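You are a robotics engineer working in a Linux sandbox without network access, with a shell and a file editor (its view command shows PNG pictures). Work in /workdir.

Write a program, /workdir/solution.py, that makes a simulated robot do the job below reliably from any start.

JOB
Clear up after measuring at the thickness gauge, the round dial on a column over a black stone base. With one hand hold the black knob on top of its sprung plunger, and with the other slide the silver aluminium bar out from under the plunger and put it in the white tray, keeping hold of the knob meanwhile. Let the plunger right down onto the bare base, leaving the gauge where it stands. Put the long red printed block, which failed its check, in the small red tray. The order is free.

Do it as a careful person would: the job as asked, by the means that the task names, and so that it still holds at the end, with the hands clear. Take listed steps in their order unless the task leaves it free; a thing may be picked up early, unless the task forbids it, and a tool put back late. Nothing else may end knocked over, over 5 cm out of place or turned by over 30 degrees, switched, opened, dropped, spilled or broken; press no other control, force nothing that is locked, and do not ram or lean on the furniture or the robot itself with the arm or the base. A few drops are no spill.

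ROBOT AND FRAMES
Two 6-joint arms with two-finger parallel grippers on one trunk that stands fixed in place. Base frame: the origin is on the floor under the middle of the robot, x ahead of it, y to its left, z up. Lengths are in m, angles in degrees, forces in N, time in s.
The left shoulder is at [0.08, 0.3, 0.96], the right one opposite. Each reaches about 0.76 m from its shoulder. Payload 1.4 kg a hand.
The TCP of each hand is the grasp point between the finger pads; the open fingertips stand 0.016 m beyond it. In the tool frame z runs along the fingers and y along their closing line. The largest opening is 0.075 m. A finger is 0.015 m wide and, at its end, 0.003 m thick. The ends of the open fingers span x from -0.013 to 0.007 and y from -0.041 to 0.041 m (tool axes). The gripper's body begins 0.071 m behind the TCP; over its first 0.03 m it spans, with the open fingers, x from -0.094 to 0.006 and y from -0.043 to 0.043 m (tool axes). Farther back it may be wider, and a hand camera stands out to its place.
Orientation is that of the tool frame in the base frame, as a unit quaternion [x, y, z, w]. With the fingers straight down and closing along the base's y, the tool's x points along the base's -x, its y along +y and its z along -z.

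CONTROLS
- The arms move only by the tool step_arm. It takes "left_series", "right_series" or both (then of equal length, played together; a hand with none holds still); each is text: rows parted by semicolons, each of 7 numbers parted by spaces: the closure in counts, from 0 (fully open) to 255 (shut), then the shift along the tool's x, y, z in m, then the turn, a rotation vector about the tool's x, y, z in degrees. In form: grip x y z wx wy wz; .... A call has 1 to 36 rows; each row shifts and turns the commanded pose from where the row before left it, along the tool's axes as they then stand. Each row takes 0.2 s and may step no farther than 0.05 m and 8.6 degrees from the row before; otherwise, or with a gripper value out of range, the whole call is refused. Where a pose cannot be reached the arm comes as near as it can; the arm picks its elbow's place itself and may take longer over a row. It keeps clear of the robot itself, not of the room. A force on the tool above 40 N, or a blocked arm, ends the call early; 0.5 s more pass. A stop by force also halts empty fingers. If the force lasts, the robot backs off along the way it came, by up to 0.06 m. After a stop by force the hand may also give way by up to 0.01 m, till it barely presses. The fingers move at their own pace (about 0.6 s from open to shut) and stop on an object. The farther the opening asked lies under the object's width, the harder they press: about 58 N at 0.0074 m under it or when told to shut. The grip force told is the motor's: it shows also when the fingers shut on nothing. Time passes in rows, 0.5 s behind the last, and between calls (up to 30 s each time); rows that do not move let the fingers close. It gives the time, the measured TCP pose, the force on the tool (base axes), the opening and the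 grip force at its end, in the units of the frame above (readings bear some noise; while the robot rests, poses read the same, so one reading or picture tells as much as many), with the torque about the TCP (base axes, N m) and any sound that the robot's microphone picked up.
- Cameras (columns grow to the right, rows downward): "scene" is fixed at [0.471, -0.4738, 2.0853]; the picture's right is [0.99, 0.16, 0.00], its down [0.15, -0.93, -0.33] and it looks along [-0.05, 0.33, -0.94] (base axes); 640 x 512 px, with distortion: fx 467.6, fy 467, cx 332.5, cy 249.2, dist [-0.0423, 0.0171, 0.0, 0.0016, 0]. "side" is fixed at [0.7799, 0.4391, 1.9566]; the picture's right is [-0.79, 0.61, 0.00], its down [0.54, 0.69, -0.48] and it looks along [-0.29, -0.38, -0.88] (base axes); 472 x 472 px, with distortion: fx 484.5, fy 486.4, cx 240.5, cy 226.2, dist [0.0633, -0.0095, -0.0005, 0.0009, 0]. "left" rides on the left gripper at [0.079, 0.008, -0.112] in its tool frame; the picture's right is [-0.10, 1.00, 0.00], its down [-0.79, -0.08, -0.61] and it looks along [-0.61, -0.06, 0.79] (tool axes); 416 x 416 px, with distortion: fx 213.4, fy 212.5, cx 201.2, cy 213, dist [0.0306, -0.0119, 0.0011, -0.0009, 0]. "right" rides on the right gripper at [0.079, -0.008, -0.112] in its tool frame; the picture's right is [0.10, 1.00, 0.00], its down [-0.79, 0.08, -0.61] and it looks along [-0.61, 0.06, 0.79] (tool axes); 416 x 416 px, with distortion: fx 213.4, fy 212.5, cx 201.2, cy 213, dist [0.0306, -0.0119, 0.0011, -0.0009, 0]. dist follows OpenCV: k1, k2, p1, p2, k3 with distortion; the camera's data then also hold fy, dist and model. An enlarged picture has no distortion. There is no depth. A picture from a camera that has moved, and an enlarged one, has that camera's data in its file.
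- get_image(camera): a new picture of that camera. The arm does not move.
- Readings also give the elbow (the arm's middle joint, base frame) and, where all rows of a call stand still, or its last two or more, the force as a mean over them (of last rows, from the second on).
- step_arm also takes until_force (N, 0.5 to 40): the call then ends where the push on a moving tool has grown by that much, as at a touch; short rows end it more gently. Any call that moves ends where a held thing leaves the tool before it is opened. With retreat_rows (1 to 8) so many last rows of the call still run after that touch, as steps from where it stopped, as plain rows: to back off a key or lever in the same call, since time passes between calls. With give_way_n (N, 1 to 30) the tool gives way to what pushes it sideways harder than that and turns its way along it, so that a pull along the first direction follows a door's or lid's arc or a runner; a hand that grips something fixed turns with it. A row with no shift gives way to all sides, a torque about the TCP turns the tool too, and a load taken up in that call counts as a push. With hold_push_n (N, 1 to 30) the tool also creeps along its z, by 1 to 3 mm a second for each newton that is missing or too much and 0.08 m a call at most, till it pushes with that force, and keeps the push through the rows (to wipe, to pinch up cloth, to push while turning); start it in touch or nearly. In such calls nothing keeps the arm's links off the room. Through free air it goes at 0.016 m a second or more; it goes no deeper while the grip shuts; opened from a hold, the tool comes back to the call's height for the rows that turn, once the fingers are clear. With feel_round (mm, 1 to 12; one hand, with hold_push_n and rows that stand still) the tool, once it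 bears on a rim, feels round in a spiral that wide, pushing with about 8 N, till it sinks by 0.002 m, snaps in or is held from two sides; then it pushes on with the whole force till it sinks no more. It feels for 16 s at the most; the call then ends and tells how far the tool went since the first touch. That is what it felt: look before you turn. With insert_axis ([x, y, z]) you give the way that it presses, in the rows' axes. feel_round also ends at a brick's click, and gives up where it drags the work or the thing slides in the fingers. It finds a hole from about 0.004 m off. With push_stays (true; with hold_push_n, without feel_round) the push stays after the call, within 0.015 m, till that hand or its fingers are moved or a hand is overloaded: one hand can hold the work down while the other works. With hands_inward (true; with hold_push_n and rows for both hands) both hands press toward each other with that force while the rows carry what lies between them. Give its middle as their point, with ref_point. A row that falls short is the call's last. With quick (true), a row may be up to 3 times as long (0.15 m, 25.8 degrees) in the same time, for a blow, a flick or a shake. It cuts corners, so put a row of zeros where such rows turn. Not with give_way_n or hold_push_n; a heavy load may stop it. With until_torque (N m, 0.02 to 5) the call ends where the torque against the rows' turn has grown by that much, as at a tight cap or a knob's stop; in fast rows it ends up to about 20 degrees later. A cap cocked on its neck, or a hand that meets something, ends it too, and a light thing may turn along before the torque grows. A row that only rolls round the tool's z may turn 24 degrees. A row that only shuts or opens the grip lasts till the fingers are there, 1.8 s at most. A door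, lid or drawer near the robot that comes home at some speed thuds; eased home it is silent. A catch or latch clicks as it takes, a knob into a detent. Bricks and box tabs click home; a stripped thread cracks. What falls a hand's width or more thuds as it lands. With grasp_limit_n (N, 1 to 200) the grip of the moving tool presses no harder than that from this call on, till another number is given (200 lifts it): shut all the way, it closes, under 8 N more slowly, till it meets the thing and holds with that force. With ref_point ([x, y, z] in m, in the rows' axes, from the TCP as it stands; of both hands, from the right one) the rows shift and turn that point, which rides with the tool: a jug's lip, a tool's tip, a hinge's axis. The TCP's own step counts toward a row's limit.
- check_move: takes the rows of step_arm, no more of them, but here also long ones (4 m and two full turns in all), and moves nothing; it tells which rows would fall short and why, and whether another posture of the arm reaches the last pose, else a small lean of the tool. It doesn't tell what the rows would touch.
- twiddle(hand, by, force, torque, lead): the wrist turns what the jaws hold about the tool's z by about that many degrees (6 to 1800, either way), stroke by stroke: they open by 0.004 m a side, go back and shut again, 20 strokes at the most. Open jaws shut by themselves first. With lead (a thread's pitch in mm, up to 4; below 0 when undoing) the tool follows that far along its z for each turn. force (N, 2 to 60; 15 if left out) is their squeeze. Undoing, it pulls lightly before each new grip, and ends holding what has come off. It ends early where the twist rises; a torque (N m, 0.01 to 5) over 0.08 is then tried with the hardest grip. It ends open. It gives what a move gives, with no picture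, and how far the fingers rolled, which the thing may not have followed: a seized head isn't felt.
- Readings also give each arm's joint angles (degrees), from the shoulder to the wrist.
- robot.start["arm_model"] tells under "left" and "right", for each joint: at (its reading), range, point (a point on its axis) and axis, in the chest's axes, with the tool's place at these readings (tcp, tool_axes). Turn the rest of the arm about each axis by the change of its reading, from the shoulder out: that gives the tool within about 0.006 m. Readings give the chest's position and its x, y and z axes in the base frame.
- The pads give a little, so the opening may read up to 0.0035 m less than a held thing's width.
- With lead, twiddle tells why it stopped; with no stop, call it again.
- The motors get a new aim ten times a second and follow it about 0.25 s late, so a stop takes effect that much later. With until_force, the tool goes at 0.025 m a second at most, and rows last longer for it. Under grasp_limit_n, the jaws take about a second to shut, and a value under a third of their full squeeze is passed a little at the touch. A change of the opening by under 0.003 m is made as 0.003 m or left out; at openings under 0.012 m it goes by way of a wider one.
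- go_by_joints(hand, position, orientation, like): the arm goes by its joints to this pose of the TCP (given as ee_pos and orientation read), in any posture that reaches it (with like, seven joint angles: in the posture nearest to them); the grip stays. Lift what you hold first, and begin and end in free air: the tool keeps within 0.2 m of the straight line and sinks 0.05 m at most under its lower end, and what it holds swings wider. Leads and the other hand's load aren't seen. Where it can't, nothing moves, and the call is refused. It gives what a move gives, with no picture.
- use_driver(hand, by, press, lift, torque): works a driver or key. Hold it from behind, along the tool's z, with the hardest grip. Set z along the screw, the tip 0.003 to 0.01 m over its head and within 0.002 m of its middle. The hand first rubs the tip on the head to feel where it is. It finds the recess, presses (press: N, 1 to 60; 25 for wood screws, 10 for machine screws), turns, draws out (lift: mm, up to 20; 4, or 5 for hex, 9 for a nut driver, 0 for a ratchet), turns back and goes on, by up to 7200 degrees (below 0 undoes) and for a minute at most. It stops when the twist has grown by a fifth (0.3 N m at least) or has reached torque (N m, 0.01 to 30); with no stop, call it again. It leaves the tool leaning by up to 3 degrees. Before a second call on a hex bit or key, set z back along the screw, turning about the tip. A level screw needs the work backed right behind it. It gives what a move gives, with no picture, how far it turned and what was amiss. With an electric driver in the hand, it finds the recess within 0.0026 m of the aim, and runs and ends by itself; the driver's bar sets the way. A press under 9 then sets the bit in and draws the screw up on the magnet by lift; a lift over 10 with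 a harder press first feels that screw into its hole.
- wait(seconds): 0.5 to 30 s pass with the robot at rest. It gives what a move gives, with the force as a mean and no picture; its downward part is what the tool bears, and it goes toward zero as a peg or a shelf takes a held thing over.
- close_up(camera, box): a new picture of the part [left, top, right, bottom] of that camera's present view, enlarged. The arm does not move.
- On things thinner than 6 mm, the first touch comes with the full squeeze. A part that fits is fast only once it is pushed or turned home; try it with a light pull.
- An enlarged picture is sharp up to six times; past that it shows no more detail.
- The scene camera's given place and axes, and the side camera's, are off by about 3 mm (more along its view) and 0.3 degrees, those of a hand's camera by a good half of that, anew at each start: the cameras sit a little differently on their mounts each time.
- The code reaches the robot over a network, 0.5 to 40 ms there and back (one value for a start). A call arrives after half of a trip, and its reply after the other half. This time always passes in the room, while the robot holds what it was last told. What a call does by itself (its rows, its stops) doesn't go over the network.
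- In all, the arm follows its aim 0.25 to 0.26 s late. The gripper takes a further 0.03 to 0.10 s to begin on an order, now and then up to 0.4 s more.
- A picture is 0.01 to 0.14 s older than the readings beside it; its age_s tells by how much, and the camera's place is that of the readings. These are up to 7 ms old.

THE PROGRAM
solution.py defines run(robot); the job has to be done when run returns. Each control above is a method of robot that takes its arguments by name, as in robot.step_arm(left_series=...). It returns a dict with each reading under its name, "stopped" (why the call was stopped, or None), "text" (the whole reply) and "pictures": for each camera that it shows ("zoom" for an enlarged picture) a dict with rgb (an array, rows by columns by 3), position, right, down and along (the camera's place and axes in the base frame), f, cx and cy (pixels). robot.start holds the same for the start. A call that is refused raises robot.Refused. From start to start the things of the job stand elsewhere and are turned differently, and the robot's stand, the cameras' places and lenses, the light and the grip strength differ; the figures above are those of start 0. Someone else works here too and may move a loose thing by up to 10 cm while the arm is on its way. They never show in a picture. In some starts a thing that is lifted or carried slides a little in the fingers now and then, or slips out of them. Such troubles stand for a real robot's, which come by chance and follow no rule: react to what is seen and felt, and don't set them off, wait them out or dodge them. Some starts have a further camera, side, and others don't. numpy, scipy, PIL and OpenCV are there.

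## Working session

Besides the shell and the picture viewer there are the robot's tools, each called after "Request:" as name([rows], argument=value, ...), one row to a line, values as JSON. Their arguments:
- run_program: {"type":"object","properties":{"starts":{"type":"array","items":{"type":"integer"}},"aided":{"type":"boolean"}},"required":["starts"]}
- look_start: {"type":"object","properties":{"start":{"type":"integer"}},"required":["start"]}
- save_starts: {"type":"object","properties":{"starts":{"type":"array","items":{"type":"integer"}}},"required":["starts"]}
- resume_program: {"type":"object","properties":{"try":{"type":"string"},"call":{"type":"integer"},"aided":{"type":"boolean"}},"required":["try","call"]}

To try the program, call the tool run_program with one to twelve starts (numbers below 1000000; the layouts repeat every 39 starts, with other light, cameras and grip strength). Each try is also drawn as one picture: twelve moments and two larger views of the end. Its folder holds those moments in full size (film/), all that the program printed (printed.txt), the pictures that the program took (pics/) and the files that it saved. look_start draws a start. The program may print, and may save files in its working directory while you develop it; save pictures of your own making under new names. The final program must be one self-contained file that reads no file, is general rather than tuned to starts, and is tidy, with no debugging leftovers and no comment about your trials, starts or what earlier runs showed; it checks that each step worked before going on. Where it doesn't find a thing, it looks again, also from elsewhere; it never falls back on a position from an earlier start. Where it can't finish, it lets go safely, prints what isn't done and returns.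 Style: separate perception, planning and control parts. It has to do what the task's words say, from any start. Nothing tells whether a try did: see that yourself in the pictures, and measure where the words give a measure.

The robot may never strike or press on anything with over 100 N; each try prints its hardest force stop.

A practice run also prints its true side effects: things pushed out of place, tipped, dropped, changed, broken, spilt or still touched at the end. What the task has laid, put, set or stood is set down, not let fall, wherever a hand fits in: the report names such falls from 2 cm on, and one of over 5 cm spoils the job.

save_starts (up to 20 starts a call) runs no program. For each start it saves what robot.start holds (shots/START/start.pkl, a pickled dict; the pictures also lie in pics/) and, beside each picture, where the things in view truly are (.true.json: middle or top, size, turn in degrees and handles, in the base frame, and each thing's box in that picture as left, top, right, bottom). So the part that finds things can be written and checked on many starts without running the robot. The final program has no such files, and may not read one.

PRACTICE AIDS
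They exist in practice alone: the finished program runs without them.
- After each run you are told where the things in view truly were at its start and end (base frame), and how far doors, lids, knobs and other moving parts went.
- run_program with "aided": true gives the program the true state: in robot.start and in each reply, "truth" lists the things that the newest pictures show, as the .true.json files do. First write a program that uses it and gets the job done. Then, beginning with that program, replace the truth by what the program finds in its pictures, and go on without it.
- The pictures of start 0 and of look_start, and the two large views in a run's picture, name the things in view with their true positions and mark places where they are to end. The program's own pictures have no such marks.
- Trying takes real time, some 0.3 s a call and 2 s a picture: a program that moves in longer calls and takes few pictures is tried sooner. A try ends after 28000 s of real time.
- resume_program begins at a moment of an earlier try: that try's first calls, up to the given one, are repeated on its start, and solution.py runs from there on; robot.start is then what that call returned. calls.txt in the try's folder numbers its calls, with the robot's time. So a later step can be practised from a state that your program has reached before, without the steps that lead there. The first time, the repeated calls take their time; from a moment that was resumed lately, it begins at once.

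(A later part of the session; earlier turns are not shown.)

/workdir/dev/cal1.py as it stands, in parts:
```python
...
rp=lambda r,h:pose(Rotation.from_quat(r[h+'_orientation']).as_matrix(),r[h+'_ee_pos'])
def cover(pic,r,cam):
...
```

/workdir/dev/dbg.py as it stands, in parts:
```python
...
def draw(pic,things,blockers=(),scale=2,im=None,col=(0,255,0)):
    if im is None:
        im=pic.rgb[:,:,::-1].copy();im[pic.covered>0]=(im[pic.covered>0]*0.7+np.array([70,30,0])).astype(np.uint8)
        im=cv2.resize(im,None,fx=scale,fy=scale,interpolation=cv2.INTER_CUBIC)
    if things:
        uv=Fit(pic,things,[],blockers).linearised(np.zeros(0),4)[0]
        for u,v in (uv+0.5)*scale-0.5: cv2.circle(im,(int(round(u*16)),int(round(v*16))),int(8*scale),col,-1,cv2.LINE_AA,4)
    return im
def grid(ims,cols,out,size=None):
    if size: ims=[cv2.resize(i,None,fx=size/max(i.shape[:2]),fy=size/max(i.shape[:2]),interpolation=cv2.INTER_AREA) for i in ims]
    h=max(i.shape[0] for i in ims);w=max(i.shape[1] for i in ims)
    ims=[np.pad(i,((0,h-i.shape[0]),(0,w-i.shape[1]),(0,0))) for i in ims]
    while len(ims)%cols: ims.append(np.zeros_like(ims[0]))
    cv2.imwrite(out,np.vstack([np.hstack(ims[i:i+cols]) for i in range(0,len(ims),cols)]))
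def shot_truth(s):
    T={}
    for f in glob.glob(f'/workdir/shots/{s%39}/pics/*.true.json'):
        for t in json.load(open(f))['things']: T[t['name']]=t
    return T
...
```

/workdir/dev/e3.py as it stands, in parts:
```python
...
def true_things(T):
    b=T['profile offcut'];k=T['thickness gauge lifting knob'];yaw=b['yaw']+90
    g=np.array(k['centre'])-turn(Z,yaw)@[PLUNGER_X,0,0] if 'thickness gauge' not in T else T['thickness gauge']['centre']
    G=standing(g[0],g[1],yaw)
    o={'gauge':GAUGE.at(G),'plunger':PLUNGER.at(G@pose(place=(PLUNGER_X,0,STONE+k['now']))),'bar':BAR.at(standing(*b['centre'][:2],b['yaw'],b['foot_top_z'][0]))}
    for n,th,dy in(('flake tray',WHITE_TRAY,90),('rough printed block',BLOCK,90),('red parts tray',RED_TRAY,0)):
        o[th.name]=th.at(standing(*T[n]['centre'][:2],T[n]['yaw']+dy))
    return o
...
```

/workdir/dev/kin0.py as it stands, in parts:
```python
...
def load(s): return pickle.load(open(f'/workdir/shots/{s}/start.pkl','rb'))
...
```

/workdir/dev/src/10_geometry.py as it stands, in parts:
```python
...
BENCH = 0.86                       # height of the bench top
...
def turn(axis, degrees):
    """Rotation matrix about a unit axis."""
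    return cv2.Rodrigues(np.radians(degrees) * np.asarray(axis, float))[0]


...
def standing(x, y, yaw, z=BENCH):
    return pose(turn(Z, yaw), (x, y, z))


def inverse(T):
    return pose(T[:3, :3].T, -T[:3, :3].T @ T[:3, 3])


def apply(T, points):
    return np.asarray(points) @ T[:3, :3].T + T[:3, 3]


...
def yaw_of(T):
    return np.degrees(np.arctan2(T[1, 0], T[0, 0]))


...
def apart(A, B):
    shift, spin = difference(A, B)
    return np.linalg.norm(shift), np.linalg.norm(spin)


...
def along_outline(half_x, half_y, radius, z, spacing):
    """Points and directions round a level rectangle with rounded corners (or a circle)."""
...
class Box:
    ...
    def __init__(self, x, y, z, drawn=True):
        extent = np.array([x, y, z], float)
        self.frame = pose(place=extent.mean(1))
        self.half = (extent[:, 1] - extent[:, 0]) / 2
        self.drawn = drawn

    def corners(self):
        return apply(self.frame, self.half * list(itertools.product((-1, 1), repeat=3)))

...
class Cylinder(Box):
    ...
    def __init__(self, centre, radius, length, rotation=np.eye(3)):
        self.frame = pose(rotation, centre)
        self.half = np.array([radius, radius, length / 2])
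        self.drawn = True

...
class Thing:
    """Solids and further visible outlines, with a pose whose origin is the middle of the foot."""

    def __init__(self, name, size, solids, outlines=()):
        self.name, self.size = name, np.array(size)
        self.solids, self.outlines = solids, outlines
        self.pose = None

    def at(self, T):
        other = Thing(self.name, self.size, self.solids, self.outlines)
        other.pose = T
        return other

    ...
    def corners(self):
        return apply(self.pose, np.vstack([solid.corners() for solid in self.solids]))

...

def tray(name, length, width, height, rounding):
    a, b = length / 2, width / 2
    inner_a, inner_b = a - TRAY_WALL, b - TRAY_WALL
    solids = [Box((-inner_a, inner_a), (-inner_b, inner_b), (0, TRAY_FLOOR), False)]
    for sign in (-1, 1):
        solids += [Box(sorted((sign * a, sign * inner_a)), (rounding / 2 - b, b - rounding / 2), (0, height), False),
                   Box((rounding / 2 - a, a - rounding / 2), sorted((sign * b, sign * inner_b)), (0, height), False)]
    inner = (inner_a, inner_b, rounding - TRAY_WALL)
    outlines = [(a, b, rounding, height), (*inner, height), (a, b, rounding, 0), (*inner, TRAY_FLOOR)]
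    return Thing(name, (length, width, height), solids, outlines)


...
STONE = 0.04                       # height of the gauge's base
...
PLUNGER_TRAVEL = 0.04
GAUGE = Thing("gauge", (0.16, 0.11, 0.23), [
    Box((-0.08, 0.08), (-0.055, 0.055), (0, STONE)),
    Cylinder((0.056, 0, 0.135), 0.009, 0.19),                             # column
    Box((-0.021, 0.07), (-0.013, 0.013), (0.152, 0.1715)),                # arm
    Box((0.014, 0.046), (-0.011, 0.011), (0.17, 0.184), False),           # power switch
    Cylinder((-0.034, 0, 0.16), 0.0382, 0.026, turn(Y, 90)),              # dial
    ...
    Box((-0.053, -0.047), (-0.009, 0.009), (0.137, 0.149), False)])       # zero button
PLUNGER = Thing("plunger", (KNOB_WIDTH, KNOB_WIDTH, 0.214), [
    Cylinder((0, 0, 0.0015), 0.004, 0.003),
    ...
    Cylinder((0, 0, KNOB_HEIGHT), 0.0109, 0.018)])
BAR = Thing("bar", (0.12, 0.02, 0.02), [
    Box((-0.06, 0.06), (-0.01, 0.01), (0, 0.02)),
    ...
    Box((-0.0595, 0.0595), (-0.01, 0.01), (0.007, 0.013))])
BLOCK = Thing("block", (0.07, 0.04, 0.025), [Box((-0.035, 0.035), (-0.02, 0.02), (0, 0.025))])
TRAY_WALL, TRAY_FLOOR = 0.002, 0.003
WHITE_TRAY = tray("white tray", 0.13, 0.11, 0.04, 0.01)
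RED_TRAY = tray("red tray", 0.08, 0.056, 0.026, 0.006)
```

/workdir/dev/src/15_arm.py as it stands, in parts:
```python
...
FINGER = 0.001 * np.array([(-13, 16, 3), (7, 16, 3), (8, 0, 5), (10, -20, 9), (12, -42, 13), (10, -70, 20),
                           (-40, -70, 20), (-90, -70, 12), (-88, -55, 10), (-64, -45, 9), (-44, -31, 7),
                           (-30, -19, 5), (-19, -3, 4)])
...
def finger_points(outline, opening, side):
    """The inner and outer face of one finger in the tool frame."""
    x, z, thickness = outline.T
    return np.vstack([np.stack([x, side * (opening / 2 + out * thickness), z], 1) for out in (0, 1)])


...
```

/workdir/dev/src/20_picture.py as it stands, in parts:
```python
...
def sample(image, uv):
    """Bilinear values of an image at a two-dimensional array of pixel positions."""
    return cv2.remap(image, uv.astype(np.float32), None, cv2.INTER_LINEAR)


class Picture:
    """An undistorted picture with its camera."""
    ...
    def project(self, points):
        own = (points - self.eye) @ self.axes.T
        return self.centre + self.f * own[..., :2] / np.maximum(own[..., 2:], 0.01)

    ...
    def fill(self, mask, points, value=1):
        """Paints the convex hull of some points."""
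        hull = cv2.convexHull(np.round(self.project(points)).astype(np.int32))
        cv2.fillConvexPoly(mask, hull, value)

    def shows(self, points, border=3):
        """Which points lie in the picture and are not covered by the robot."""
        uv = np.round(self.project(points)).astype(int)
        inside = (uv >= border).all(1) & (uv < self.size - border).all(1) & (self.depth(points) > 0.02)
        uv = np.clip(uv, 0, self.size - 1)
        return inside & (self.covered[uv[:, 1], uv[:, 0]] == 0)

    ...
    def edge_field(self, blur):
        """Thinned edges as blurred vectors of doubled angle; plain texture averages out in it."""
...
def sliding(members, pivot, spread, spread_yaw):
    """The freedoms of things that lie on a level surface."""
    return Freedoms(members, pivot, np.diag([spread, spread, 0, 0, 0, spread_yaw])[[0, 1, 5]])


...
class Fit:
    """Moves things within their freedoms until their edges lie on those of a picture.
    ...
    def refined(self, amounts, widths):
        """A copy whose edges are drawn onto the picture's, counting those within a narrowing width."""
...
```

View /workdir/view/a.png

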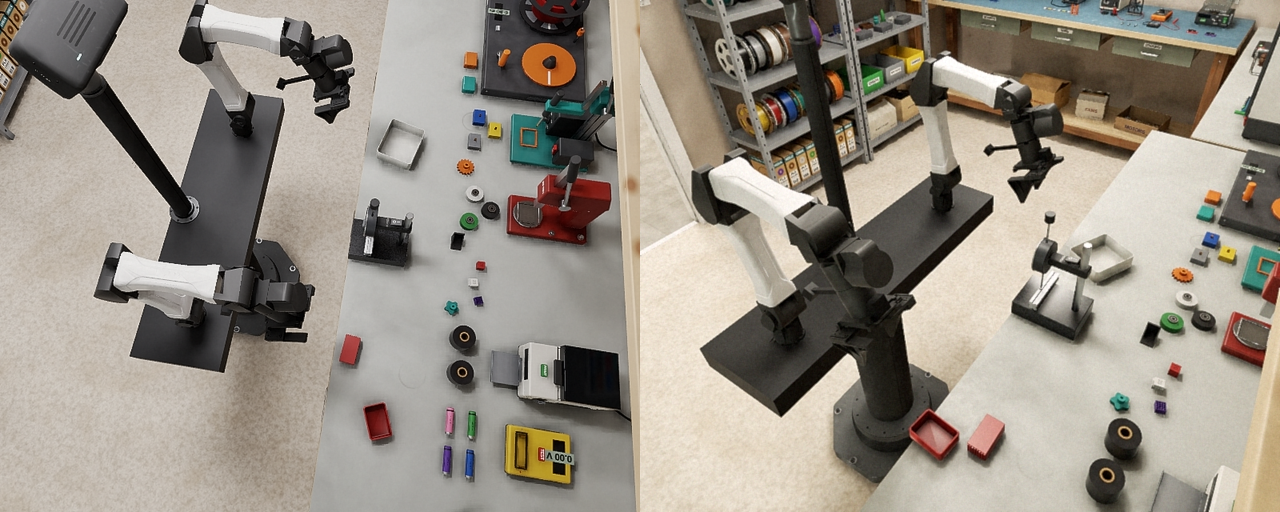

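```bash
cd /workdir/dev; export OMP_NUM_THREADS=1 OPENBLAS_NUM_THREADS=1
cat > src/25_search.py <<'E'
# ======================================================================================
# Perception: where in a picture a thing may be
# ======================================================================================

MAP_CORNER, MAP_CELLS, MAP_STEP = np.array([0.2, -1.0]), (380, 850), 0.002


def colour_masks(rgb):
    r, g, b = np.moveaxis(rgb.astype(np.float32) + 4, -1, 0)
    lightness = (r + g + b) / np.percentile(r + g + b, 70)
    saturation = 1 - np.minimum(np.minimum(r, g), b) / np.maximum(np.maximum(r, g), b)
    return {"red": (r - g - np.abs(g - b)) / (r + g) > 0.15,
            "black": lightness < 0.5,
            "pale": (saturation < 0.3) & (lightness > 0.45)}


def candidates(picture, thing, colour, height, count):
    """Poses on the bench at which the picture shows a rectangle of the thing's footprint and
    colour at the given height; the likeliest first."""
    cells = np.dstack(np.meshgrid(*map(np.arange, MAP_CELLS)))
    ground = np.dstack([MAP_CORNER + MAP_STEP * cells, np.full(cells.shape[:2], BENCH + height)])
    uv = picture.project(ground)
    visible = picture.shows(ground.reshape(-1, 3)).reshape(cells.shape[:2])
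    view = Picture(dict(rgb=sample(picture.rgb, uv), position=Z, right=X, down=Y, along=Z, f=1, cx=0, cy=0))
    field = view.edge_field(1.5) * visible[..., None]
    half = thing.size[:2] / 2
    coloured = sample(colour_masks(picture.rgb)[colour].astype(np.float32), uv) * visible
    coloured = cv2.GaussianBlur(coloured, (0, 0), 0.5 * half[1] / MAP_STEP)

    outline = along_outline(*half, 0.003, 0, MAP_STEP)
    reach = int(np.hypot(*half) / MAP_STEP) + 2
    yaws = np.arange(0, 180, 90 / int(reach * 0.6))
    best, best_yaw = np.zeros_like(coloured), np.zeros_like(coloured)
    for yaw in yaws:
        points, directions = (part @ turn(Z, yaw).T for part in np.hsplit(outline, 2))
        column, row = np.round(points[:, :2] / MAP_STEP + reach).astype(int).T
        angle = 2 * np.arctan2(directions[:, 0], -directions[:, 1])
        kernel = np.zeros((2 * reach + 1, 2 * reach + 1, 2), np.float32)
        np.add.at(kernel, (row, column), np.stack([np.cos(angle), np.sin(angle)], 1) / len(outline))
        match = sum(cv2.filter2D(field[..., k], -1, kernel[..., k]) for k in (0, 1))
        best_yaw[match > best] = yaw
        best = np.maximum(best, match)

    best *= np.minimum(coloured / 0.6, 1)
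    found = []
    while len(found) < count and best.max() > 0.12:
        row, column = np.unravel_index(best.argmax(), best.shape)
        found.append(standing(*ground[row, column, :2], best_yaw[row, column]))
        cv2.circle(best, (int(column), int(row)), int(0.7 * half[1] / MAP_STEP) + 3, 0, -1)
    return found


E
cat > d1.py <<'E'
from cal1 import *
def startpic(r,cam):
    d=dict(r['pictures'][cam]);K=np.array([[d['f'],0,d['cx']-0.5],[0,d['fy'],d['cy']-0.5],[0,0,1]]);K2=K.copy();K2[1,1]=d['f']
    d['rgb']=cv2.undistort(d['rgb'],K,np.array(d['dist'],float),None,K2);p=Picture(d);cover(p,r,cam);return p
if __name__=='__main__':
  for s in range(39):
    r=pickle.load(open(f'../shots/{s}/start.pkl','rb'));o=true_things(shot_truth(s));out=[];t=time.time()
    for cam in('scene','side'):
        p=startpic(r,cam)
        for th,col,h in((GAUGE,'black',STONE),(WHITE_TRAY,'pale',0.04),(BLOCK,'red',0.025),(RED_TRAY,'red',0.026)):
            c=candidates(p,th,col,h,6);T=o[th.name].pose
            e=[(apart(T,C)[0],abs((yaw_of(T)-yaw_of(C)+90)%180-90)) for C in c]
            k=[i for i,(a,b) in enumerate(e) if a<0.03 and b<20]
            vis=p.shows(o[th.name].corners()).mean()
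            out.append(f'{k[0]}/{len(c)}:{e[k[0]][0]*1000:2.0f},{e[k[0]][1]:2.0f}' if k else f'MISS(v{vis:.1f})')
    print(s,' '.join(out),'%.1f'%(time.time()-t))
E
python d1.py
```

```text
0 3/6: 8, 0 1/6:20, 5 MISS(v0.5) 0/6: 6, 3 0/6: 8, 3 0/6: 9, 2 2/6: 8, 0 0/6: 8, 3 8.2
1 0/6: 8, 0 0/6:10, 0 0/6:10, 3 0/6:11, 1 MISS(v1.0) 0/6:22, 0 0/6: 7, 3 0/6:11, 1 8.3
2 1/6: 4, 0 0/6: 2, 2 0/6: 8, 1 0/6: 9, 2 5/6: 4, 0 0/6: 1, 2 1/6: 4, 1 0/6: 4, 2 7.9
3 3/6: 6, 0 0/6: 4, 1 0/6: 6, 0 1/6: 4, 4 1/6: 4, 0 0/6: 3, 1 0/6: 2, 0 0/6: 2, 2 7.7
4 1/6: 4, 0 0/6: 5, 1 0/6: 2, 3 0/6:10, 0 0/6:11, 0 1/6: 3, 5 0/6:13, 3 0/6:19, 0 7.6
5 3/6: 4, 3 0/6: 7, 1 MISS(v1.0) 0/6:11, 0 1/6:13, 0 0/6:16, 3 0/6: 8, 0 0/6:11, 0 7.7
6 MISS(v1.0) 1/6: 3, 2 1/6: 3, 0 0/6: 8, 3 MISS(v1.0) MISS(v0.8) 5/6: 3, 0 0/6: 4, 3 7.7
7 2/6:10, 0 0/6:12, 0 0/6:11, 1 0/6:10, 2 0/6: 2, 0 0/6: 4, 0 0/6: 3, 1 0/6: 3, 2 7.9
8 1/6: 2, 0 0/6: 8, 2 0/6: 3, 2 0/6: 4, 3 0/6: 2, 0 0/6: 0, 1 0/6: 1, 2 0/6: 1, 3 7.7
9 1/6: 4, 0 0/6: 8, 1 0/6: 7, 1 0/6: 4, 5 2/6: 8, 3 0/6:12, 2 0/6: 7, 1 0/6: 7, 1 7.6
10 0/6: 9, 0 0/6:12, 1 1/6: 8, 2 0/6: 8, 2 0/6: 5, 3 0/6: 4, 1 2/6: 4, 2 0/6: 4, 4 7.7
11 4/6: 4, 0 0/6:16, 2 0/6: 8, 1 0/6: 6, 0 MISS(v1.0) 0/6: 3, 2 0/6: 6, 1 1/6: 6, 0 7.3
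12 0/6: 4, 0 0/6: 8, 2 0/6: 3, 0 1/6: 4, 0 MISS(v0.9) 0/6: 1, 2 2/6: 1, 7 0/6: 7, 0 7.4
13 1/6: 5, 0 0/6:15, 2 0/6: 4, 1 0/6: 8, 1 0/6: 3, 0 0/6: 1, 2 0/6: 2, 1 0/6: 7, 1 7.5
14 0/6: 8, 0 2/6: 6, 2 0/6: 4, 1 0/6: 6, 1 3/6: 4, 3 0/6: 3, 1 0/6: 6, 1 0/6: 9, 1 7.6
15 2/6:12, 0 0/6: 6, 2 0/6:11, 2 1/6: 6, 3 MISS(v0.9) 0/6: 4, 2 0/6:12, 5 MISS(v0.4) 7.8
16 0/6: 3, 0 0/6: 7, 0 2/6: 2, 1 0/6: 2, 1 MISS(v1.0) 0/6: 1, 0 3/6:23, 1 0/6: 4, 1 7.9
17 3/6: 9, 0 0/6:12, 1 0/6: 4, 2 0/6: 4, 3 0/6: 2, 0 0/6:27, 1 0/6: 3, 2 0/6: 3, 3 8.1
18 1/6: 4, 0 0/6: 7, 1 0/6: 5, 0 0/6: 7, 3 0/6: 4, 0 0/6:25, 2 0/6: 1, 0 0/6: 2, 3 7.9
19 2/6: 4, 0 0/6: 7, 3 1/6: 4, 2 0/6: 7, 3 1/6:24, 0 0/6:21, 1 0/6: 8, 2 0/6: 9, 3 7.6
20 3/6: 3, 0 MISS(v0.5) 0/6: 1, 3 MISS(v0.2) MISS(v1.0) 0/6: 5, 3 MISS(v1.0) 0/6: 2, 2 7.5
21 2/6: 9, 0 0/6: 7, 0 1/6:14, 4 0/6:17, 2 0/6: 6, 0 0/6: 5, 0 0/6: 6, 3 0/6:22, 2 7.5
22 0/6:12, 0 0/6: 6, 0 0/6: 9, 2 0/6: 9, 0 MISS(v1.0) 0/6: 2, 0 0/6: 6, 2 0/6: 5, 0 7.5
23 0/6: 6, 0 0/6: 7, 1 0/6: 5, 3 0/6: 9, 0 0/6: 4, 0 0/6: 6, 1 0/6: 2, 3 0/6: 3, 0 7.5
24 0/6: 3, 0 0/6: 7, 1 0/6: 4, 4 0/6: 9, 1 MISS(v1.0) 0/6: 7, 1 1/6:10, 4 0/6:16, 1 8.0
25 1/6: 8, 0 MISS(v0.5) 1/6: 9, 2 0/6: 8, 1 MISS(v1.0) 0/6: 6, 1 1/6: 6, 5 0/6: 8, 1 7.9
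26 1/6: 3, 0 MISS(v0.6) 0/6: 5, 3 0/6: 7, 2 MISS(v0.9) MISS(v0.7) 1/6:12, 3 0/6:12, 2 8.6
27 0/6: 6, 0 0/6:18, 2 1/6: 8, 1 0/6: 6, 2 MISS(v1.0) 0/6: 5, 2 0/6: 7, 1 0/6: 8, 2 8.4
28 0/6: 4, 0 0/6: 5, 1 0/6: 7, 0 0/6: 4, 0 0/6: 3, 0 0/6: 5, 2 0/6: 2, 0 0/6: 1, 0 8.2
29 3/6: 8, 0 0/6:20, 1 0/6: 1, 2 0/6: 1, 2 MISS(v0.6) 0/6: 9, 1 0/6: 6, 2 1/6: 6, 2 7.7
30 3/6: 5, 0 0/6:12, 0 0/6: 6, 1 0/6:17, 3 MISS(v0.8) 0/6: 6, 0 0/6: 6, 1 1/6: 6, 3 7.6
31 0/6: 2, 0 0/6: 3, 1 MISS(v0.1) 0/6: 3, 0 MISS(v1.0) 0/6: 6, 2 1/6: 5, 0 0/6:14, 0 7.7
32 2/6: 6, 0 0/6: 6, 0 0/6:11, 2 0/6:23, 0 0/6: 4, 0 1/6: 2, 0 MISS(v1.0) 0/6: 7, 0 7.6
33 1/6:18, 0 0/6:18, 1 MISS(v0.2) 0/6: 6, 0 0/6: 3, 0 0/6: 7, 1 0/6: 5, 2 0/6: 9, 0 7.6
34 1/6: 9, 0 0/6: 7, 2 1/6:10, 2 0/6: 9, 0 0/6: 7, 0 0/6: 9, 2 0/6: 7, 2 0/6: 5, 0 8.1
35 0/6: 6, 0 0/6: 9, 0 0/6: 6, 1 0/6: 7, 1 0/6: 6, 0 0/6: 4, 0 0/6: 7, 1 0/6:10, 1 8.2
36 1/6: 4, 0 0/6:13, 0 0/6: 7, 2 0/6:20, 1 0/6:28, 0 1/6:11, 0 0/6: 7, 2 0/6: 8, 1 8.7
37 3/6: 6, 0 MISS(v0.3) 0/6: 6, 1 0/6: 4, 2 0/6: 7, 0 MISS(v1.0) 1/6: 6, 1 2/6: 6, 4 8.3
38 0/6:13, 0 0/6: 5, 1 0/6:11, 2 0/6:18, 4 5/6:29, 0 MISS(v1.0) 0/6: 5, 2 0/6: 9, 2 8.0
```

```bash
cd /workdir/dev; export OMP_NUM_THREADS=1 OPENBLAS_NUM_THREADS=1
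python - <<'E'
s=open('src/25_search.py').read()
s=s.replace('''MAP_CORNER, MAP_CELLS, MAP_STEP = np.array([0.2, -1.0]), (380, 850), 0.002
''','''MAP_CORNER, MAP_CELLS, MAP_STEP = np.array([0.2, -0.96]), (360, 850), 0.002
SEARCH_RADIUS = 0.82               # from the nearer shoulder
''')
s=s.replace('''    coloured = cv2.GaussianBlur(coloured, (0, 0), 0.5 * half[1] / MAP_STEP)
''','''    inside, around = (cv2.blur(coloured, (int(side / MAP_STEP),) * 2) for side in (2 * half[1], 5 * half[0]))
    weight = np.minimum(inside / 0.7, 1) * (1 if colour == "pale" else np.minimum(1.3 - around, 1) ** 2)
    weight *= np.hypot(ground[..., 0] - 0.08, np.abs(ground[..., 1]) - 0.3) < SEARCH_RADIUS
''')
s=s.replace("best *= np.minimum(coloured / 0.6, 1)","best *= weight")
open('src/25_search.py','w').write(s)
E
sed -i 's/for s in range(39):/for s in range(int(sys.argv[1]),39,2):/' d1.py; (python d1.py 0 > /tmp/o0 & python d1.py 1 > /tmp/o1; wait); sort -n /tmp/o0 /tmp/o1 | sed -E 's/\/[0-9]:[ 0-9]+,[ 0-9][0-9]//g' | paste - - -
```

```text
0 0 0 MISS(v0.5) 0 0 0 2 0 8.2	1 0 0 0 0 MISS(v1.0) 0 0 0 8.2	2 0 0 0 0 1 0 1 0 8.5
3 0 0 0 1 0 0 0 0 8.4	4 1 0 0 0 0 1 0 0 7.6	5 MISS(v0.9) 0 MISS(v1.0) 0 0 0 0 0 7.6
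6 0 0 1 0 2 MISS(v0.8) MISS(v0.5) 0 7.8	7 0 0 0 0 0 0 0 0 7.9	8 0 0 0 0 0 0 0 0 8.1
9 0 0 0 0 MISS(v0.8) 0 0 0 8.2	10 0 0 1 0 0 0 2 0 8.0	11 0 0 0 0 3 0 0 1 8.3
12 0 0 0 1 MISS(v0.9) 0 2 0 8.4	13 0 0 0 0 0 0 0 0 8.3	14 0 1 0 0 0 0 0 0 8.6
15 0 0 0 1 MISS(v0.9) 0 0 MISS(v0.4) 8.6	16 0 0 1 0 MISS(v1.0) 0 5 0 8.4	17 0 0 0 0 0 0 0 0 8.4
18 0 0 0 0 0 0 0 0 7.9	19 0 0 1 0 1 0 0 0 8.0	20 0 MISS(v0.5) 0 MISS(v0.2) MISS(v1.0) 0 MISS(v1.0) 0 8.2
21 0 0 1 0 0 0 0 0 8.2	22 0 0 0 0 MISS(v1.0) 0 0 0 8.3	23 0 0 0 0 0 0 0 0 8.1
24 0 0 0 0 MISS(v1.0) 0 1 0 8.2	25 0 MISS(v0.5) 1 0 MISS(v1.0) 0 1 0 8.6	26 0 MISS(v0.6) 0 0 MISS(v0.9) MISS(v0.7) 1 0 8.4
27 0 0 1 0 MISS(v1.0) 0 0 0 8.4	28 0 0 0 0 0 0 0 0 8.2	29 0 0 0 0 MISS(v0.6) 0 0 1 8.4
30 0 0 0 0 MISS(v0.8) 0 0 1 8.3	31 0 0 MISS(v0.1) 0 5 MISS(v0.9) 1 0 8.5	32 1 0 0 0 0 0 MISS(v1.0) 0 8.3
33 0 0 MISS(v0.2) 0 0 0 0 0 8.6	34 0 0 1 0 0 0 0 0 8.1	35 0 0 0 0 0 0 0 0 8.2
36 0 0 0 0 0 0 0 0 8.4	37 0 MISS(v0.3) 0 0 0 MISS(v1.0) 1 1 8.3	38 0 0 0 0 1 MISS(v1.0) 0 0 8.2
```

```bash
cd /workdir/dev; export OMP_NUM_THREADS=1 OPENBLAS_NUM_THREADS=1
cat > d2.py <<'E'
from d1 import *
ims=[]
for s,cam,n in((1,'side','gauge'),(5,'scene','gauge'),(16,'side','gauge'),(22,'side','gauge'),(27,'side','gauge'),(5,'scene','block'),(32,'side','block'),(20,'side','block'),(37,'side','white tray'),(38,'side','white tray')):
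    r=pickle.load(open(f'../shots/{s}/start.pkl','rb'));o=true_things(shot_truth(s));p=startpic(r,cam)
    im=draw(p,[],scale=3);u,v=(p.project(o[n].middle)*3).astype(int);im=np.pad(im,((150,150),(150,150),(0,0)));ims.append(im[v:v+300,u:u+300])
grid(ims,5,'../view/a.png')
E
python d2.py
```

```text
(no output)
```

View /workdir/view/a.png

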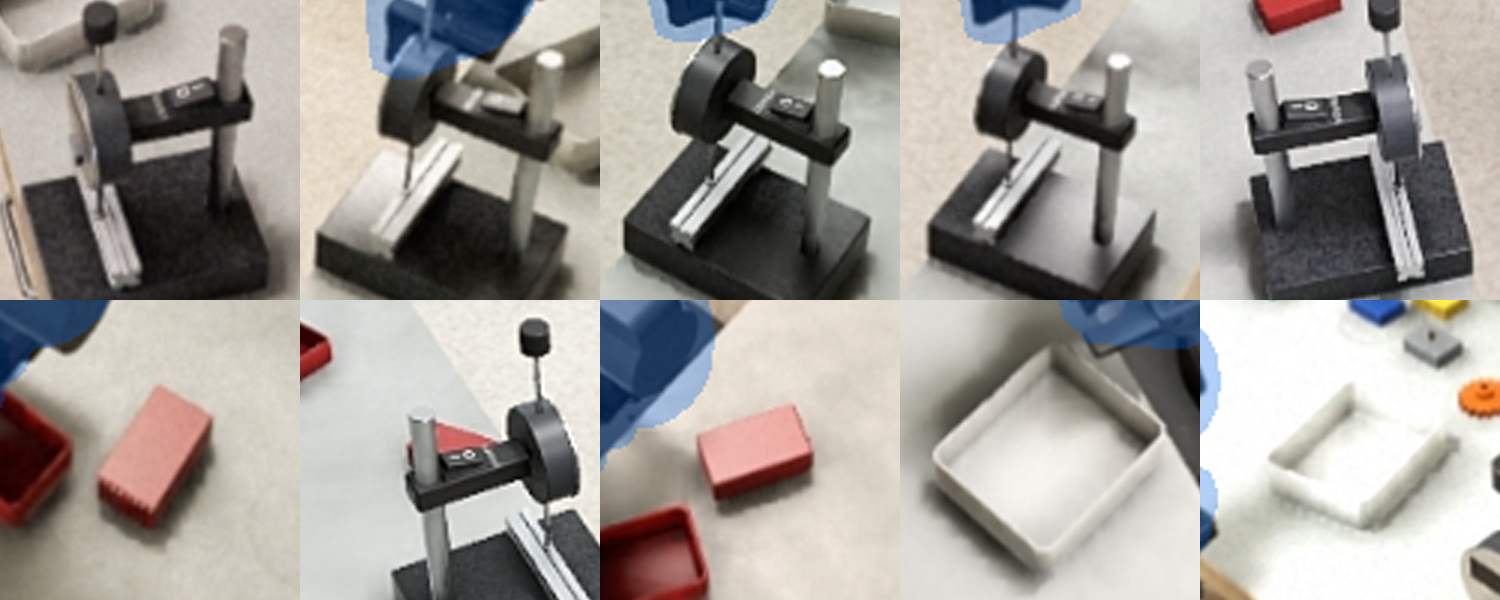

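```bash
cd /workdir/dev; export OMP_NUM_THREADS=1 OPENBLAS_NUM_THREADS=1
cat > src/25_search.py <<'E'
# ======================================================================================
# Perception: where in a picture a thing may be
# ======================================================================================

MAP_CORNER, MAP_CELLS, MAP_STEP = np.array([0.2, -0.96]), (360, 850), 0.002
SEARCH_RADIUS = 0.82               # from the nearer shoulder


def likeness(rgb, colour):
    """How well each pixel goes with a colour, from 0 to 1. Glare may lighten black and red."""
    r, g, b = np.moveaxis(rgb.astype(np.float32) + 6, -1, 0)
    if colour == "red":
        return np.clip(((r - g - np.abs(g - b)) / (r + g) - 0.04) / 0.08, 0, 1)
    lightness = (r + g + b) / np.percentile(r + g + b, 70)
    greyness = np.clip((np.minimum(np.minimum(r, g), b) / np.maximum(np.maximum(r, g), b) - 0.55) / 0.15, 0, 1)
    return greyness * (np.clip(1.5 - lightness, 0.5, 1) if colour == "black" else np.clip(lightness / 0.2 - 1, 0, 1))


def colour_share(picture, thing):
    """How well the middle of a thing's place in a picture goes with its colour."""
    mask = np.zeros_like(picture.covered)
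    picture.fill(mask, thing.middle + 0.8 * (thing.corners() - thing.middle))
    mask = (mask > 0) & (picture.covered == 0)
    return likeness(picture.rgb, thing.colour)[mask].mean() if mask.any() else 0.0


def rectangles(picture, thing, height, count):
    """Poses on the bench at which the picture shows the thing's footprint at the given height."""
    cells = np.dstack(np.meshgrid(*map(np.arange, MAP_CELLS)))
    ground = np.dstack([MAP_CORNER + MAP_STEP * cells, np.full(cells.shape[:2], BENCH + height)])
    uv = picture.project(ground)
    visible = picture.shows(ground.reshape(-1, 3)).reshape(cells.shape[:2])
    view = Picture(dict(rgb=sample(picture.rgb, uv), position=Z, right=X, down=Y, along=Z, f=1, cx=0, cy=0))
    field = view.edge_field(1.5) * visible[..., None]
    half = thing.size[:2] / 2
    coloured = sample(likeness(picture.rgb, thing.colour), uv) * visible
    weight = np.minimum(cv2.blur(coloured, (int(2 * half[1] / MAP_STEP),) * 2) / 0.7, 1)
    weight *= np.hypot(ground[..., 0] - 0.08, np.abs(ground[..., 1]) - 0.3) < SEARCH_RADIUS

    outline = along_outline(*half, 0.003, 0, MAP_STEP)
    reach = int(np.hypot(*half) / MAP_STEP) + 2
    best, best_yaw = np.zeros_like(coloured), np.zeros_like(coloured)
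    for yaw in np.arange(-90, 90, 90 / int(reach * 0.6)):
        points, directions = (part @ turn(Z, yaw).T for part in np.hsplit(outline, 2))
        column, row = np.round(points[:, :2] / MAP_STEP + reach).astype(int).T
        angle = 2 * np.arctan2(directions[:, 0], -directions[:, 1])
        kernel = np.zeros((2 * reach + 1, 2 * reach + 1, 2), np.float32)
        np.add.at(kernel, (row, column), np.stack([np.cos(angle), np.sin(angle)], 1) / len(outline))
        match = sum(cv2.filter2D(field[..., k], -1, kernel[..., k]) for k in (0, 1))
        best_yaw[match > best] = yaw
        best = np.maximum(best, match)

    best *= weight
    found = []
    while len(found) < count and best.max() > 0.08:
        row, column = np.unravel_index(best.argmax(), best.shape)
        found.append(standing(*ground[row, column, :2], best_yaw[row, column]))
        cv2.circle(best, (int(column), int(row)), 4, 0, -1)
    return found


def candidates(picture, thing, count):
    """The likeliest few places of a thing on the bench."""
    rated = []
    for T in rectangles(picture, thing, min(thing.size[2], STONE), 80):
        fit = Fit(picture, [thing.at(T)], [sliding([0], T[:3, 3], 0.005, 3)])
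        fit = fit.refined(fit.amounts, (1.5, 1.0))
        rated.append((fit.score * min(colour_share(picture, fit.things[0]) / 0.7, 1), fit.things[0]))
    best = []
    for _, found in sorted(rated, key=lambda pair: -pair[0]):
        if all(apart(found.pose, other.pose)[0] > 0.025 for other in best):
            best.append(found)
    return best[:count]


E
python - <<'E'
s=open('src/10_geometry.py').read()
s=s.replace('''    def __init__(self, name, size, solids, outlines=()):
        self.name, self.size = name, np.array(size)''','''    def __init__(self, name, colour, size, solids, outlines=()):
        self.name, self.colour, self.size = name, colour, np.array(size)''')
s=s.replace("Thing(self.name, self.size,","Thing(self.name, self.colour, self.size,")
s=s.replace("def tray(name, length","def tray(name, colour, length").replace("return Thing(name, (length","return Thing(name, colour, (length")
s=s.replace('Thing("gauge", (','Thing("gauge", "black", (').replace('Thing("plunger", (','Thing("plunger", "black", (').replace('Thing("bar", (','Thing("bar", "pale", (').replace('Thing("block", (','Thing("block", "red", (')
s=s.replace('tray("white tray", ','tray("white tray", "pale", ').replace('tray("red tray", ','tray("red tray", "red", ')
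open('src/10_geometry.py','w').write(s)
s=open('d1.py').read()
s=s.replace("c=candidates(p,th,col,h,6);","c=[a.pose for a in candidates(p,th,6)];")
open('d1.py','w').write(s)
E
(python d1.py 0 > /tmp/o0 & python d1.py 1 > /tmp/o1; wait); sort -n /tmp/o0 /tmp/o1 | sed -E 's/\/[0-9]:[ 0-9]+,[ 0-9][0-9]//g' | paste - - -
```

```text
0 0 0 MISS(v0.5) 0 0 0 1 0 13.8	1 0 0 0 0 0 0 0 0 13.6	2 0 0 1 0 0 0 0 0 13.6
3 0 0 0 0 0 1 0 0 13.8	4 0 0 1 0 0 0 0 0 13.7	5 0 0 0 0 0 0 0 0 13.3
6 0 0 0 0 0 MISS(v0.8) 1 0 13.6	7 0 0 0 0 0 0 0 0 13.7	8 0 0 0 0 0 0 0 0 13.2
9 0 0 0 0 0 0 0 0 13.3	10 0 0 0 0 0 0 0 0 13.1	11 0 0 1 0 0 0 0 0 12.9
12 0 0 0 0 0 0 1 0 13.2	13 0 1 0 0 0 0 0 0 13.4	14 0 0 0 0 0 0 0 0 13.9
15 0 0 0 3 MISS(v0.9) 0 0 2 14.0	16 0 0 1 0 0 0 0 0 13.2	17 0 0 0 0 0 0 0 0 13.3
18 0 0 0 0 0 0 0 0 13.7	19 0 0 0 0 0 0 0 0 13.4	20 0 0 0 1 0 0 0 0 13.2
21 0 0 1 0 0 0 0 0 13.0	22 0 0 0 0 0 1 0 0 13.1	23 0 0 0 0 0 0 0 0 12.0
24 0 0 0 0 0 0 0 0 12.5	25 0 0 1 0 0 0 0 0 11.9	26 0 MISS(v0.6) 0 0 0 0 0 0 12.2
27 0 0 0 0 0 0 0 0 12.2	28 0 0 0 0 0 0 0 0 12.3	29 0 0 0 0 0 0 0 0 12.5
30 0 2 1 0 0 0 0 0 12.6	31 0 0 MISS(v0.1) 0 0 0 1 0 12.5	32 0 0 0 0 0 0 MISS(v1.0) 0 12.5
33 0 0 MISS(v0.2) 0 0 0 0 0 12.9	34 0 0 1 0 0 0 0 0 12.6	35 0 0 0 0 0 0 0 0 12.2
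36 0 0 0 0 0 0 0 0 12.2	37 0 MISS(v0.3) 0 0 0 2 0 0 12.0	38 0 0 0 0 0 3 1 0 11.6
```

```bash
cd /workdir/dev; export OMP_NUM_THREADS=1 OPENBLAS_NUM_THREADS=1; python cal1.py | grep -v '2 [lr]' | sed 's/  */ /g'
```

```text
0 knob right 0.67 598 [-2.1 -4.1 -5.4] [ 3.6 0.1 -2.8] q [33. 0. 92. 40. 90. 0.] dq [ 1.8 -0.9 2.2 -1.1 4.9 -1.5]
0 knob right 0.68 309 [-0.6 -1.2 -6.9] [ 3.2 0.4 -2.9] q [32. -7. 96. 27. 90. 0.] dq [ 2.1 -0.2 1.5 -0.9 5.1 -2. ]
0 knob right 0.70 319 [ 0.5 -0.4 -7.1] [ 3.3 0.8 -2.9] q [33. -2. 96. 16. 90. 0.] dq [ 1.9 0.3 0.7 -0.3 5.1 -2.2]
0 knob right 0.66 392 [ 4.5 4.7 -8. ] [ 3.1 1.1 -1.9] q [ 21. -2. 106. -2. 59. -6.] dq [ 2.1 0.5 0.6 -0.5 5.3 -1.8]
0 block right 0.71 76 [-5.1 -2.3 -2.2] [ 2.1 0.2 -1.8] q [ -3. 8. 105. 37. 90. -0.] dq [ 0.8 -0.8 1.4 -0.4 2.5 -1.1]
0 block right 0.74 105 [-7.8 0.7 -1.5] [ 1.7 -0.6 -2.5] q [-8. 31. 75. 63. 89. 45.] dq [ 0.8 -0.8 1.4 0.3 1.7 -1.7]
0 red tray right 0.70 166 [-10.2 4.5 1. ] [ 2. 1.2 -2.5] q [-19. 36. 65. 49. 90. 0.] dq [ 1.1 -1.7 2.1 0.7 2.5 -1.5]
0 bar left 0.66 526 [-6.1 8.7 -2.9] [ 0.8 0.7 -1.7] q [ 25. 0. 103. 33. 80. -10.] dq [-1.5 -1.2 1.5 0.8 -1.7 0.5]
0 bar left 0.62 380 [-2.8 10.6 4.1] [ 0.1 -0.4 -2.3] q [ 10. 36. 63. 66. 39. -73.] dq [-1.4 -0. -0.9 2.7 -0.7 0. ]
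0 bar left 0.66 345 [-1.5 13.8 2. ] [-0.2 -0.6 -2.6] q [ 15. 37. 69. 54. 39. -66.] dq [-1.9 -0.5 0.5 1.5 -1.1 0.4]
0 white tray left 0.58 276 [-4.6 -2.4 -0.8] [ 0.4 1.5 -1.5] q [ -1. 5. 106. 29. 90. -0.] dq [-0. 0.2 -0.7 2.1 -0.4 1.5]
0 white tray left 0.63 307 [-3.1 -0. 5.4] [-0. 2.6 -2.2] q [-4. 32. 67. 60. 89. 36.] dq [-0.8 1.6 -3.9 4.4 -1.8 1.4]
2 knob right 0.62 598 [ 0.5 -1.7 -0.7] [ 0.9 -0.4 0.3] q [32. 1. 91. 41. 90. 0.] dq [ 0.1 -0.4 0.8 -0.7 1. 0.4]
2 knob right 0.61 274 [3.6 1.2 0.5] [0.8 1. 0.4] q [32. -7. 95. 27. 90. 0.] dq [ 0.2 1.6 -2.3 1.8 0.9 0.5]
2 knob right 0.70 306 [ 1.4 1.1 -0. ] [0.9 0.6 0.1] q [32. -2. 96. 16. 90. 0.] dq [ 0.5 0.7 -1.2 1.1 1.4 0.3]
2 knob right 0.63 357 [0. 2.7 0.7] [1. 0.5 0.5] q [ 21. -2. 107. -2. 59. -6.] dq [ 0.8 0.1 -0.7 1. 1.8 0.5]
2 bar left 0.67 540 [-1.1 0.7 -5.2] [-1.4 1. 0.3] q [ 25. -0. 103. 34. 80. -10.] dq [ 0.9 0.2 0.6 -0.1 2.2 0.2]
2 bar left 0.65 393 [-3.8 -0.1 -1.7] [ 0.1 2.3 -0.2] q [ 10. 37. 63. 67. 39. -73.] dq [ 0.8 -0.5 0.2 0.5 2.4 0.5]
2 bar left 0.68 334 [-2.4 2.7 -3.6] [-0.3 2.1 -0.5] q [ 15. 37. 69. 54. 39. -66.] dq [ 0.4 -0.4 0.6 0.3 2.1 0.3]
2 white tray left 0.57 274 [ 0.1 -3.4 -2.7] [-0.8 1.5 0.6] q [11. 15. 94. 31. 89. -0.] dq [ 0.9 1.4 -1.9 2. 1.4 0.1]
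2 white tray left 0.60 316 [ 1.6 -0.8 -0.6] [-0.8 1.4 -0.3] q [ 8. 48. 40. 71. 89. 36.] dq [-0. 4.6 -8.7 5.6 -0.2 0.2]
5 knob right 0.69 600 [ 0.5 -7.1 -16.2] [ 0.1 3.2 -0. ] q [41. 14. 76. 42. 90. 0.] dq [-0.8 1.2 0.5 1.5 -0.5 -0.6]
5 knob right 0.69 406 [ 1.9 -3.9 -19. ] [-0.3 3.2 -0.3] q [41. 6. 83. 27. 90. 0.] dq [-0.8 1.2 0.5 1.5 -1. -0.7]
5 knob right 0.69 361 [ 3.6 -2.2 -19.5] [ 0. 3.5 -0.4] q [41. 11. 82. 17. 90. 0.] dq [-0.5 1.9 -0.7 2.3 -0.5 -0.6]
5 knob right 0.65 407 [ 4.3 0.9 -18.6] [-0.6 3.5 1.5] q [31. 11. 93. -2. 61. -5.] dq [-0.3 2.4 -2. 3.7 -0.5 -0.6]
5 block right 0.73 79 [-4.1 1.9 -8.1] [-0.8 1.7 0.2] q [ 3. 24. 85. 41. 90. -0.] dq [-0. 0.8 0.2 0.8 -0.8 0.1]
5 block right 0.77 105 [-7.8 1.9 -7.2] [ 0.5 2.4 -0.2] q [-1. 57. 31. 81. 90. 46.] dq [-0.3 -0.5 2.8 -0.2 -1.5 -0.5]
5 red tray right 0.65 176 [-4.6 3.2 -5.5] [-0.6 3.2 -0.1] q [ -3. 7. 107. 37. 90. 1.] dq [ 0.2 1.8 -1.8 3.1 -0.5 0.1]
5 red tray right 0.59 192 [-2.6 7.2 1.4] [2.4 2.3 0.1] q [-8. 29. 78. 62. 89. 45.] dq [ 0.9 2.5 -4.2 5. 0.2 1. ]
5 bar left 0.57 516 [ -1.9 9.2 -14.4] [ 2.1 5.1 -1.4] q [ 8. -5. 107. 38. 68. -24.] dq [-1.5 4.2 -3.4 5.7 -0.6 -2.1]
5 bar left 0.58 368 [ 1.4 6.8 -3.6] [ 2.7 0.3 -3.5] q [ 2. 39. 66. 72. 38. -86.] dq [-0.8 5.4 -8.4 8.4 0.1 -1.3]
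5 white tray left 0.53 236 [ -6.2 2.7 -12.1] [0.8 7.7 1.6] q [ -0. 7. 104. 30. 90. -0.] dq [-0.5 5.1 -6.4 9. -0.9 -2.1]
5 white tray left 0.61 280 [-6.7 -0.4 -6.9] [-2.5 6.2 1.3] q [-4. 35. 63. 62. 89. 36.] dq [-0.5 6.5 -9.9 10. -1.7 -1.9]
36 knob right 0.63 612 [ 2.1 1.3 -2.7] [-0.1 -0.4 0.2] q [38. 24. 62. 46. 90. -0.] dq [-0.1 0. 0.8 -1.3 -0.2 0.1]
36 knob right 0.61 297 [ 1.5 3.7 -0.2] [-0. 0.5 -0.4] q [38. 15. 72. 29. 90. 0.] dq [ 0.3 1.3 -2.1 1.3 0.2 -0.2]
36 knob right 0.68 317 [2.2 4.3 0.2] [ 0. 0.7 -0.5] q [38. 20. 70. 20. 90. 0.] dq [ 0.3 1.7 -3.1 2.1 0.4 -0.4]
36 knob right 0.67 377 [-0.9 5. 1.2] [-0.2 0.6 0.2] q [29. 20. 82. 1. 61. -5.] dq [ 0.6 0.7 -1.8 1.7 0.4 -0. ]
36 bar left 0.52 546 [-1.2 4.1 -1.5] [ 0.2 0.2 -0.4] q [ 6. 5. 96. 39. 67. -25.] dq [-0.7 -0. 0.2 0.3 -0.6 -0.3]
36 white tray left 0.52 278 [ 2.7 -2.2 -2.3] [-0.6 1.5 -0.7] q [-11. 35. 65. 40. 90. -0.] dq [ 0.5 2.3 -3.9 3.1 0.9 1. ]
```

```bash
cd /workdir/dev; export OMP_NUM_THREADS=1 OPENBLAS_NUM_THREADS=1
cat > v2.py <<'E'
from cal1 import *
ims=[]
for s,k in ((0,0),(5,1)):
    TT,log=pickle.load(open(f'../runs/005_start{s}/e2.pkl','rb'))
    e=[e for e in log if e['tag']=='block2'][k]
    p=Picture(e['pic']);T=rp(e['r'],'right')
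    im=cv2.resize((255*(p.rgb[:,:,::-1]/255.)**0.6).astype(np.uint8),None,fx=1.8,fy=1.8,interpolation=cv2.INTER_CUBIC)
    for sd in(-1,1):
        for u,v in (p.project(apply(T,finger_points(FINGER,0.075,sd)))+.5)*1.8: cv2.circle(im,(int(u),int(v)),2,(0,255,0),-1)
    ims.append(im)
grid(ims,2,'../view/a.png')
E
python v2.py
```

```text
(no output)
```

View /workdir/view/a.png

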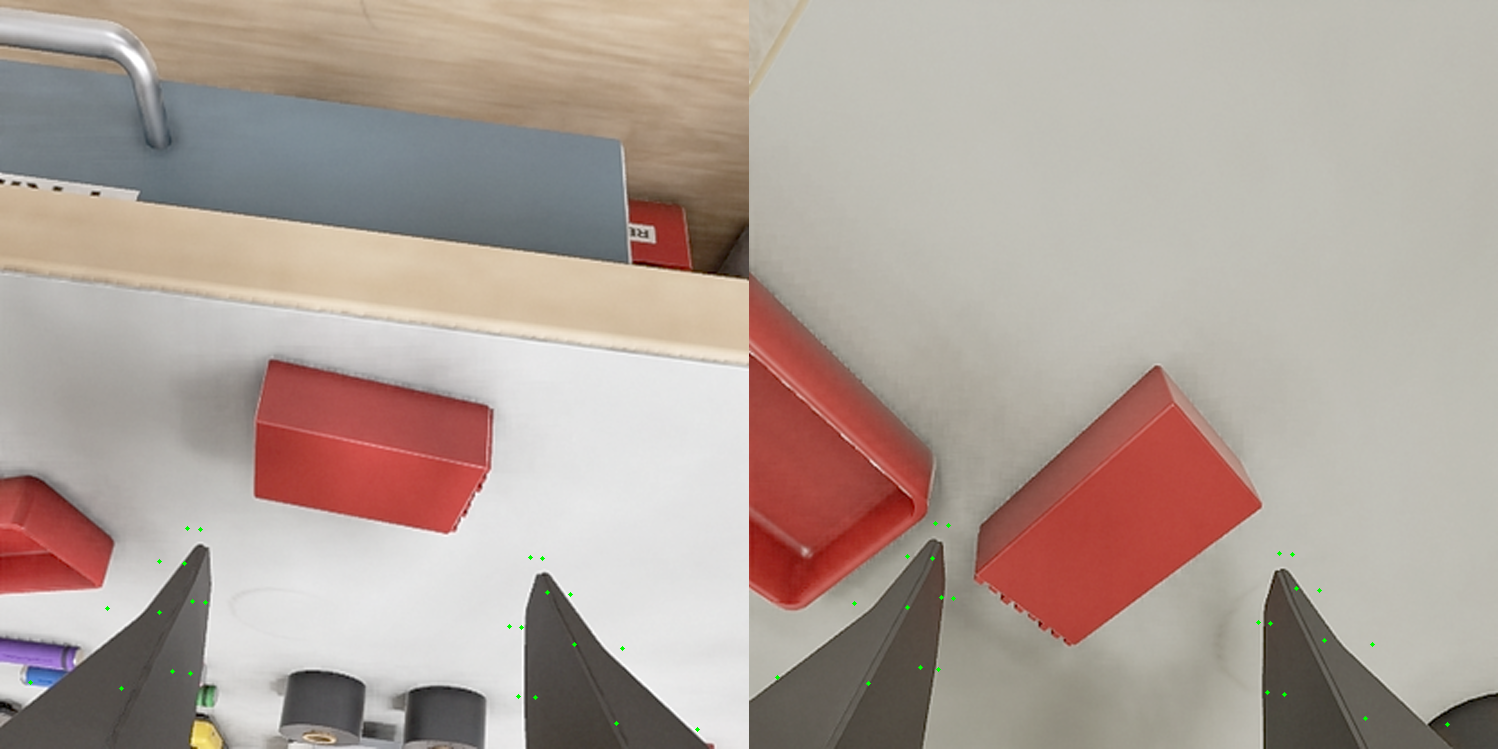

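```bash
cd /workdir/dev; export OMP_NUM_THREADS=1 OPENBLAS_NUM_THREADS=1
cat > f1.py <<'E'
from cal1 import *
data=[]
# virtual camera in tool frame, symmetric
for s in range(39):
    r=pickle.load(open(f'../shots/{s}/start.pkl','rb'))
    for h in('left','right'):
        d=dict(r['pictures'][h]);K=np.array([[d['f'],0,d['cx']-0.5],[0,d['fy'],d['cy']-0.5],[0,0,1]])
        K2=np.array([[640,0,299.5],[0,640,99.5],[0,0,1.]])
        m=cv2.initUndistortRectifyMap(K,np.array(d['dist'],float),None,K2,(600,300),cv2.CV_32FC1)
        Ti=inverse(rp(r,h))
        e=dict(rgb=cv2.remap(d['rgb'],*m,cv2.INTER_CUBIC),position=apply(Ti,d['position']),f=640,cx=300,cy=100,**{k:Ti[:3,:3]@d[k] for k in('right','down','along')})
        data.append((s,h,e))
pickle.dump(data,open('/tmp/f.pkl','wb'))
for h in('left','right'):
    P=np.array([e['position'] for s,hh,e in data if hh==h]);A=np.array([e['along'] for s,hh,e in data if hh==h]);print(h,P.mean(0),P.std(0),A.mean(0),A.std(0))
ims=[np.median([e['rgb'] for s,hh,e in data if hh==h],0).astype(np.uint8)[:,:,::-1] for h in('left','right')]
grid([cv2.resize((255*(i/255.)**0.6).astype(np.uint8),None,fx=1.25,fy=1.25) for i in ims],2,'../view/a.png')
E
python f1.py
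```

```text
left [ 0.079   0.0079 -0.1125] [0.0004 0.0004 0.0002] [-0.6091 -0.0597  0.7908] [0.0008 0.0012 0.0006]
right [ 0.079  -0.0077 -0.1122] [0.0003 0.0003 0.0001] [-0.6091  0.0598  0.7908] [0.0007 0.0011 0.0006]
```

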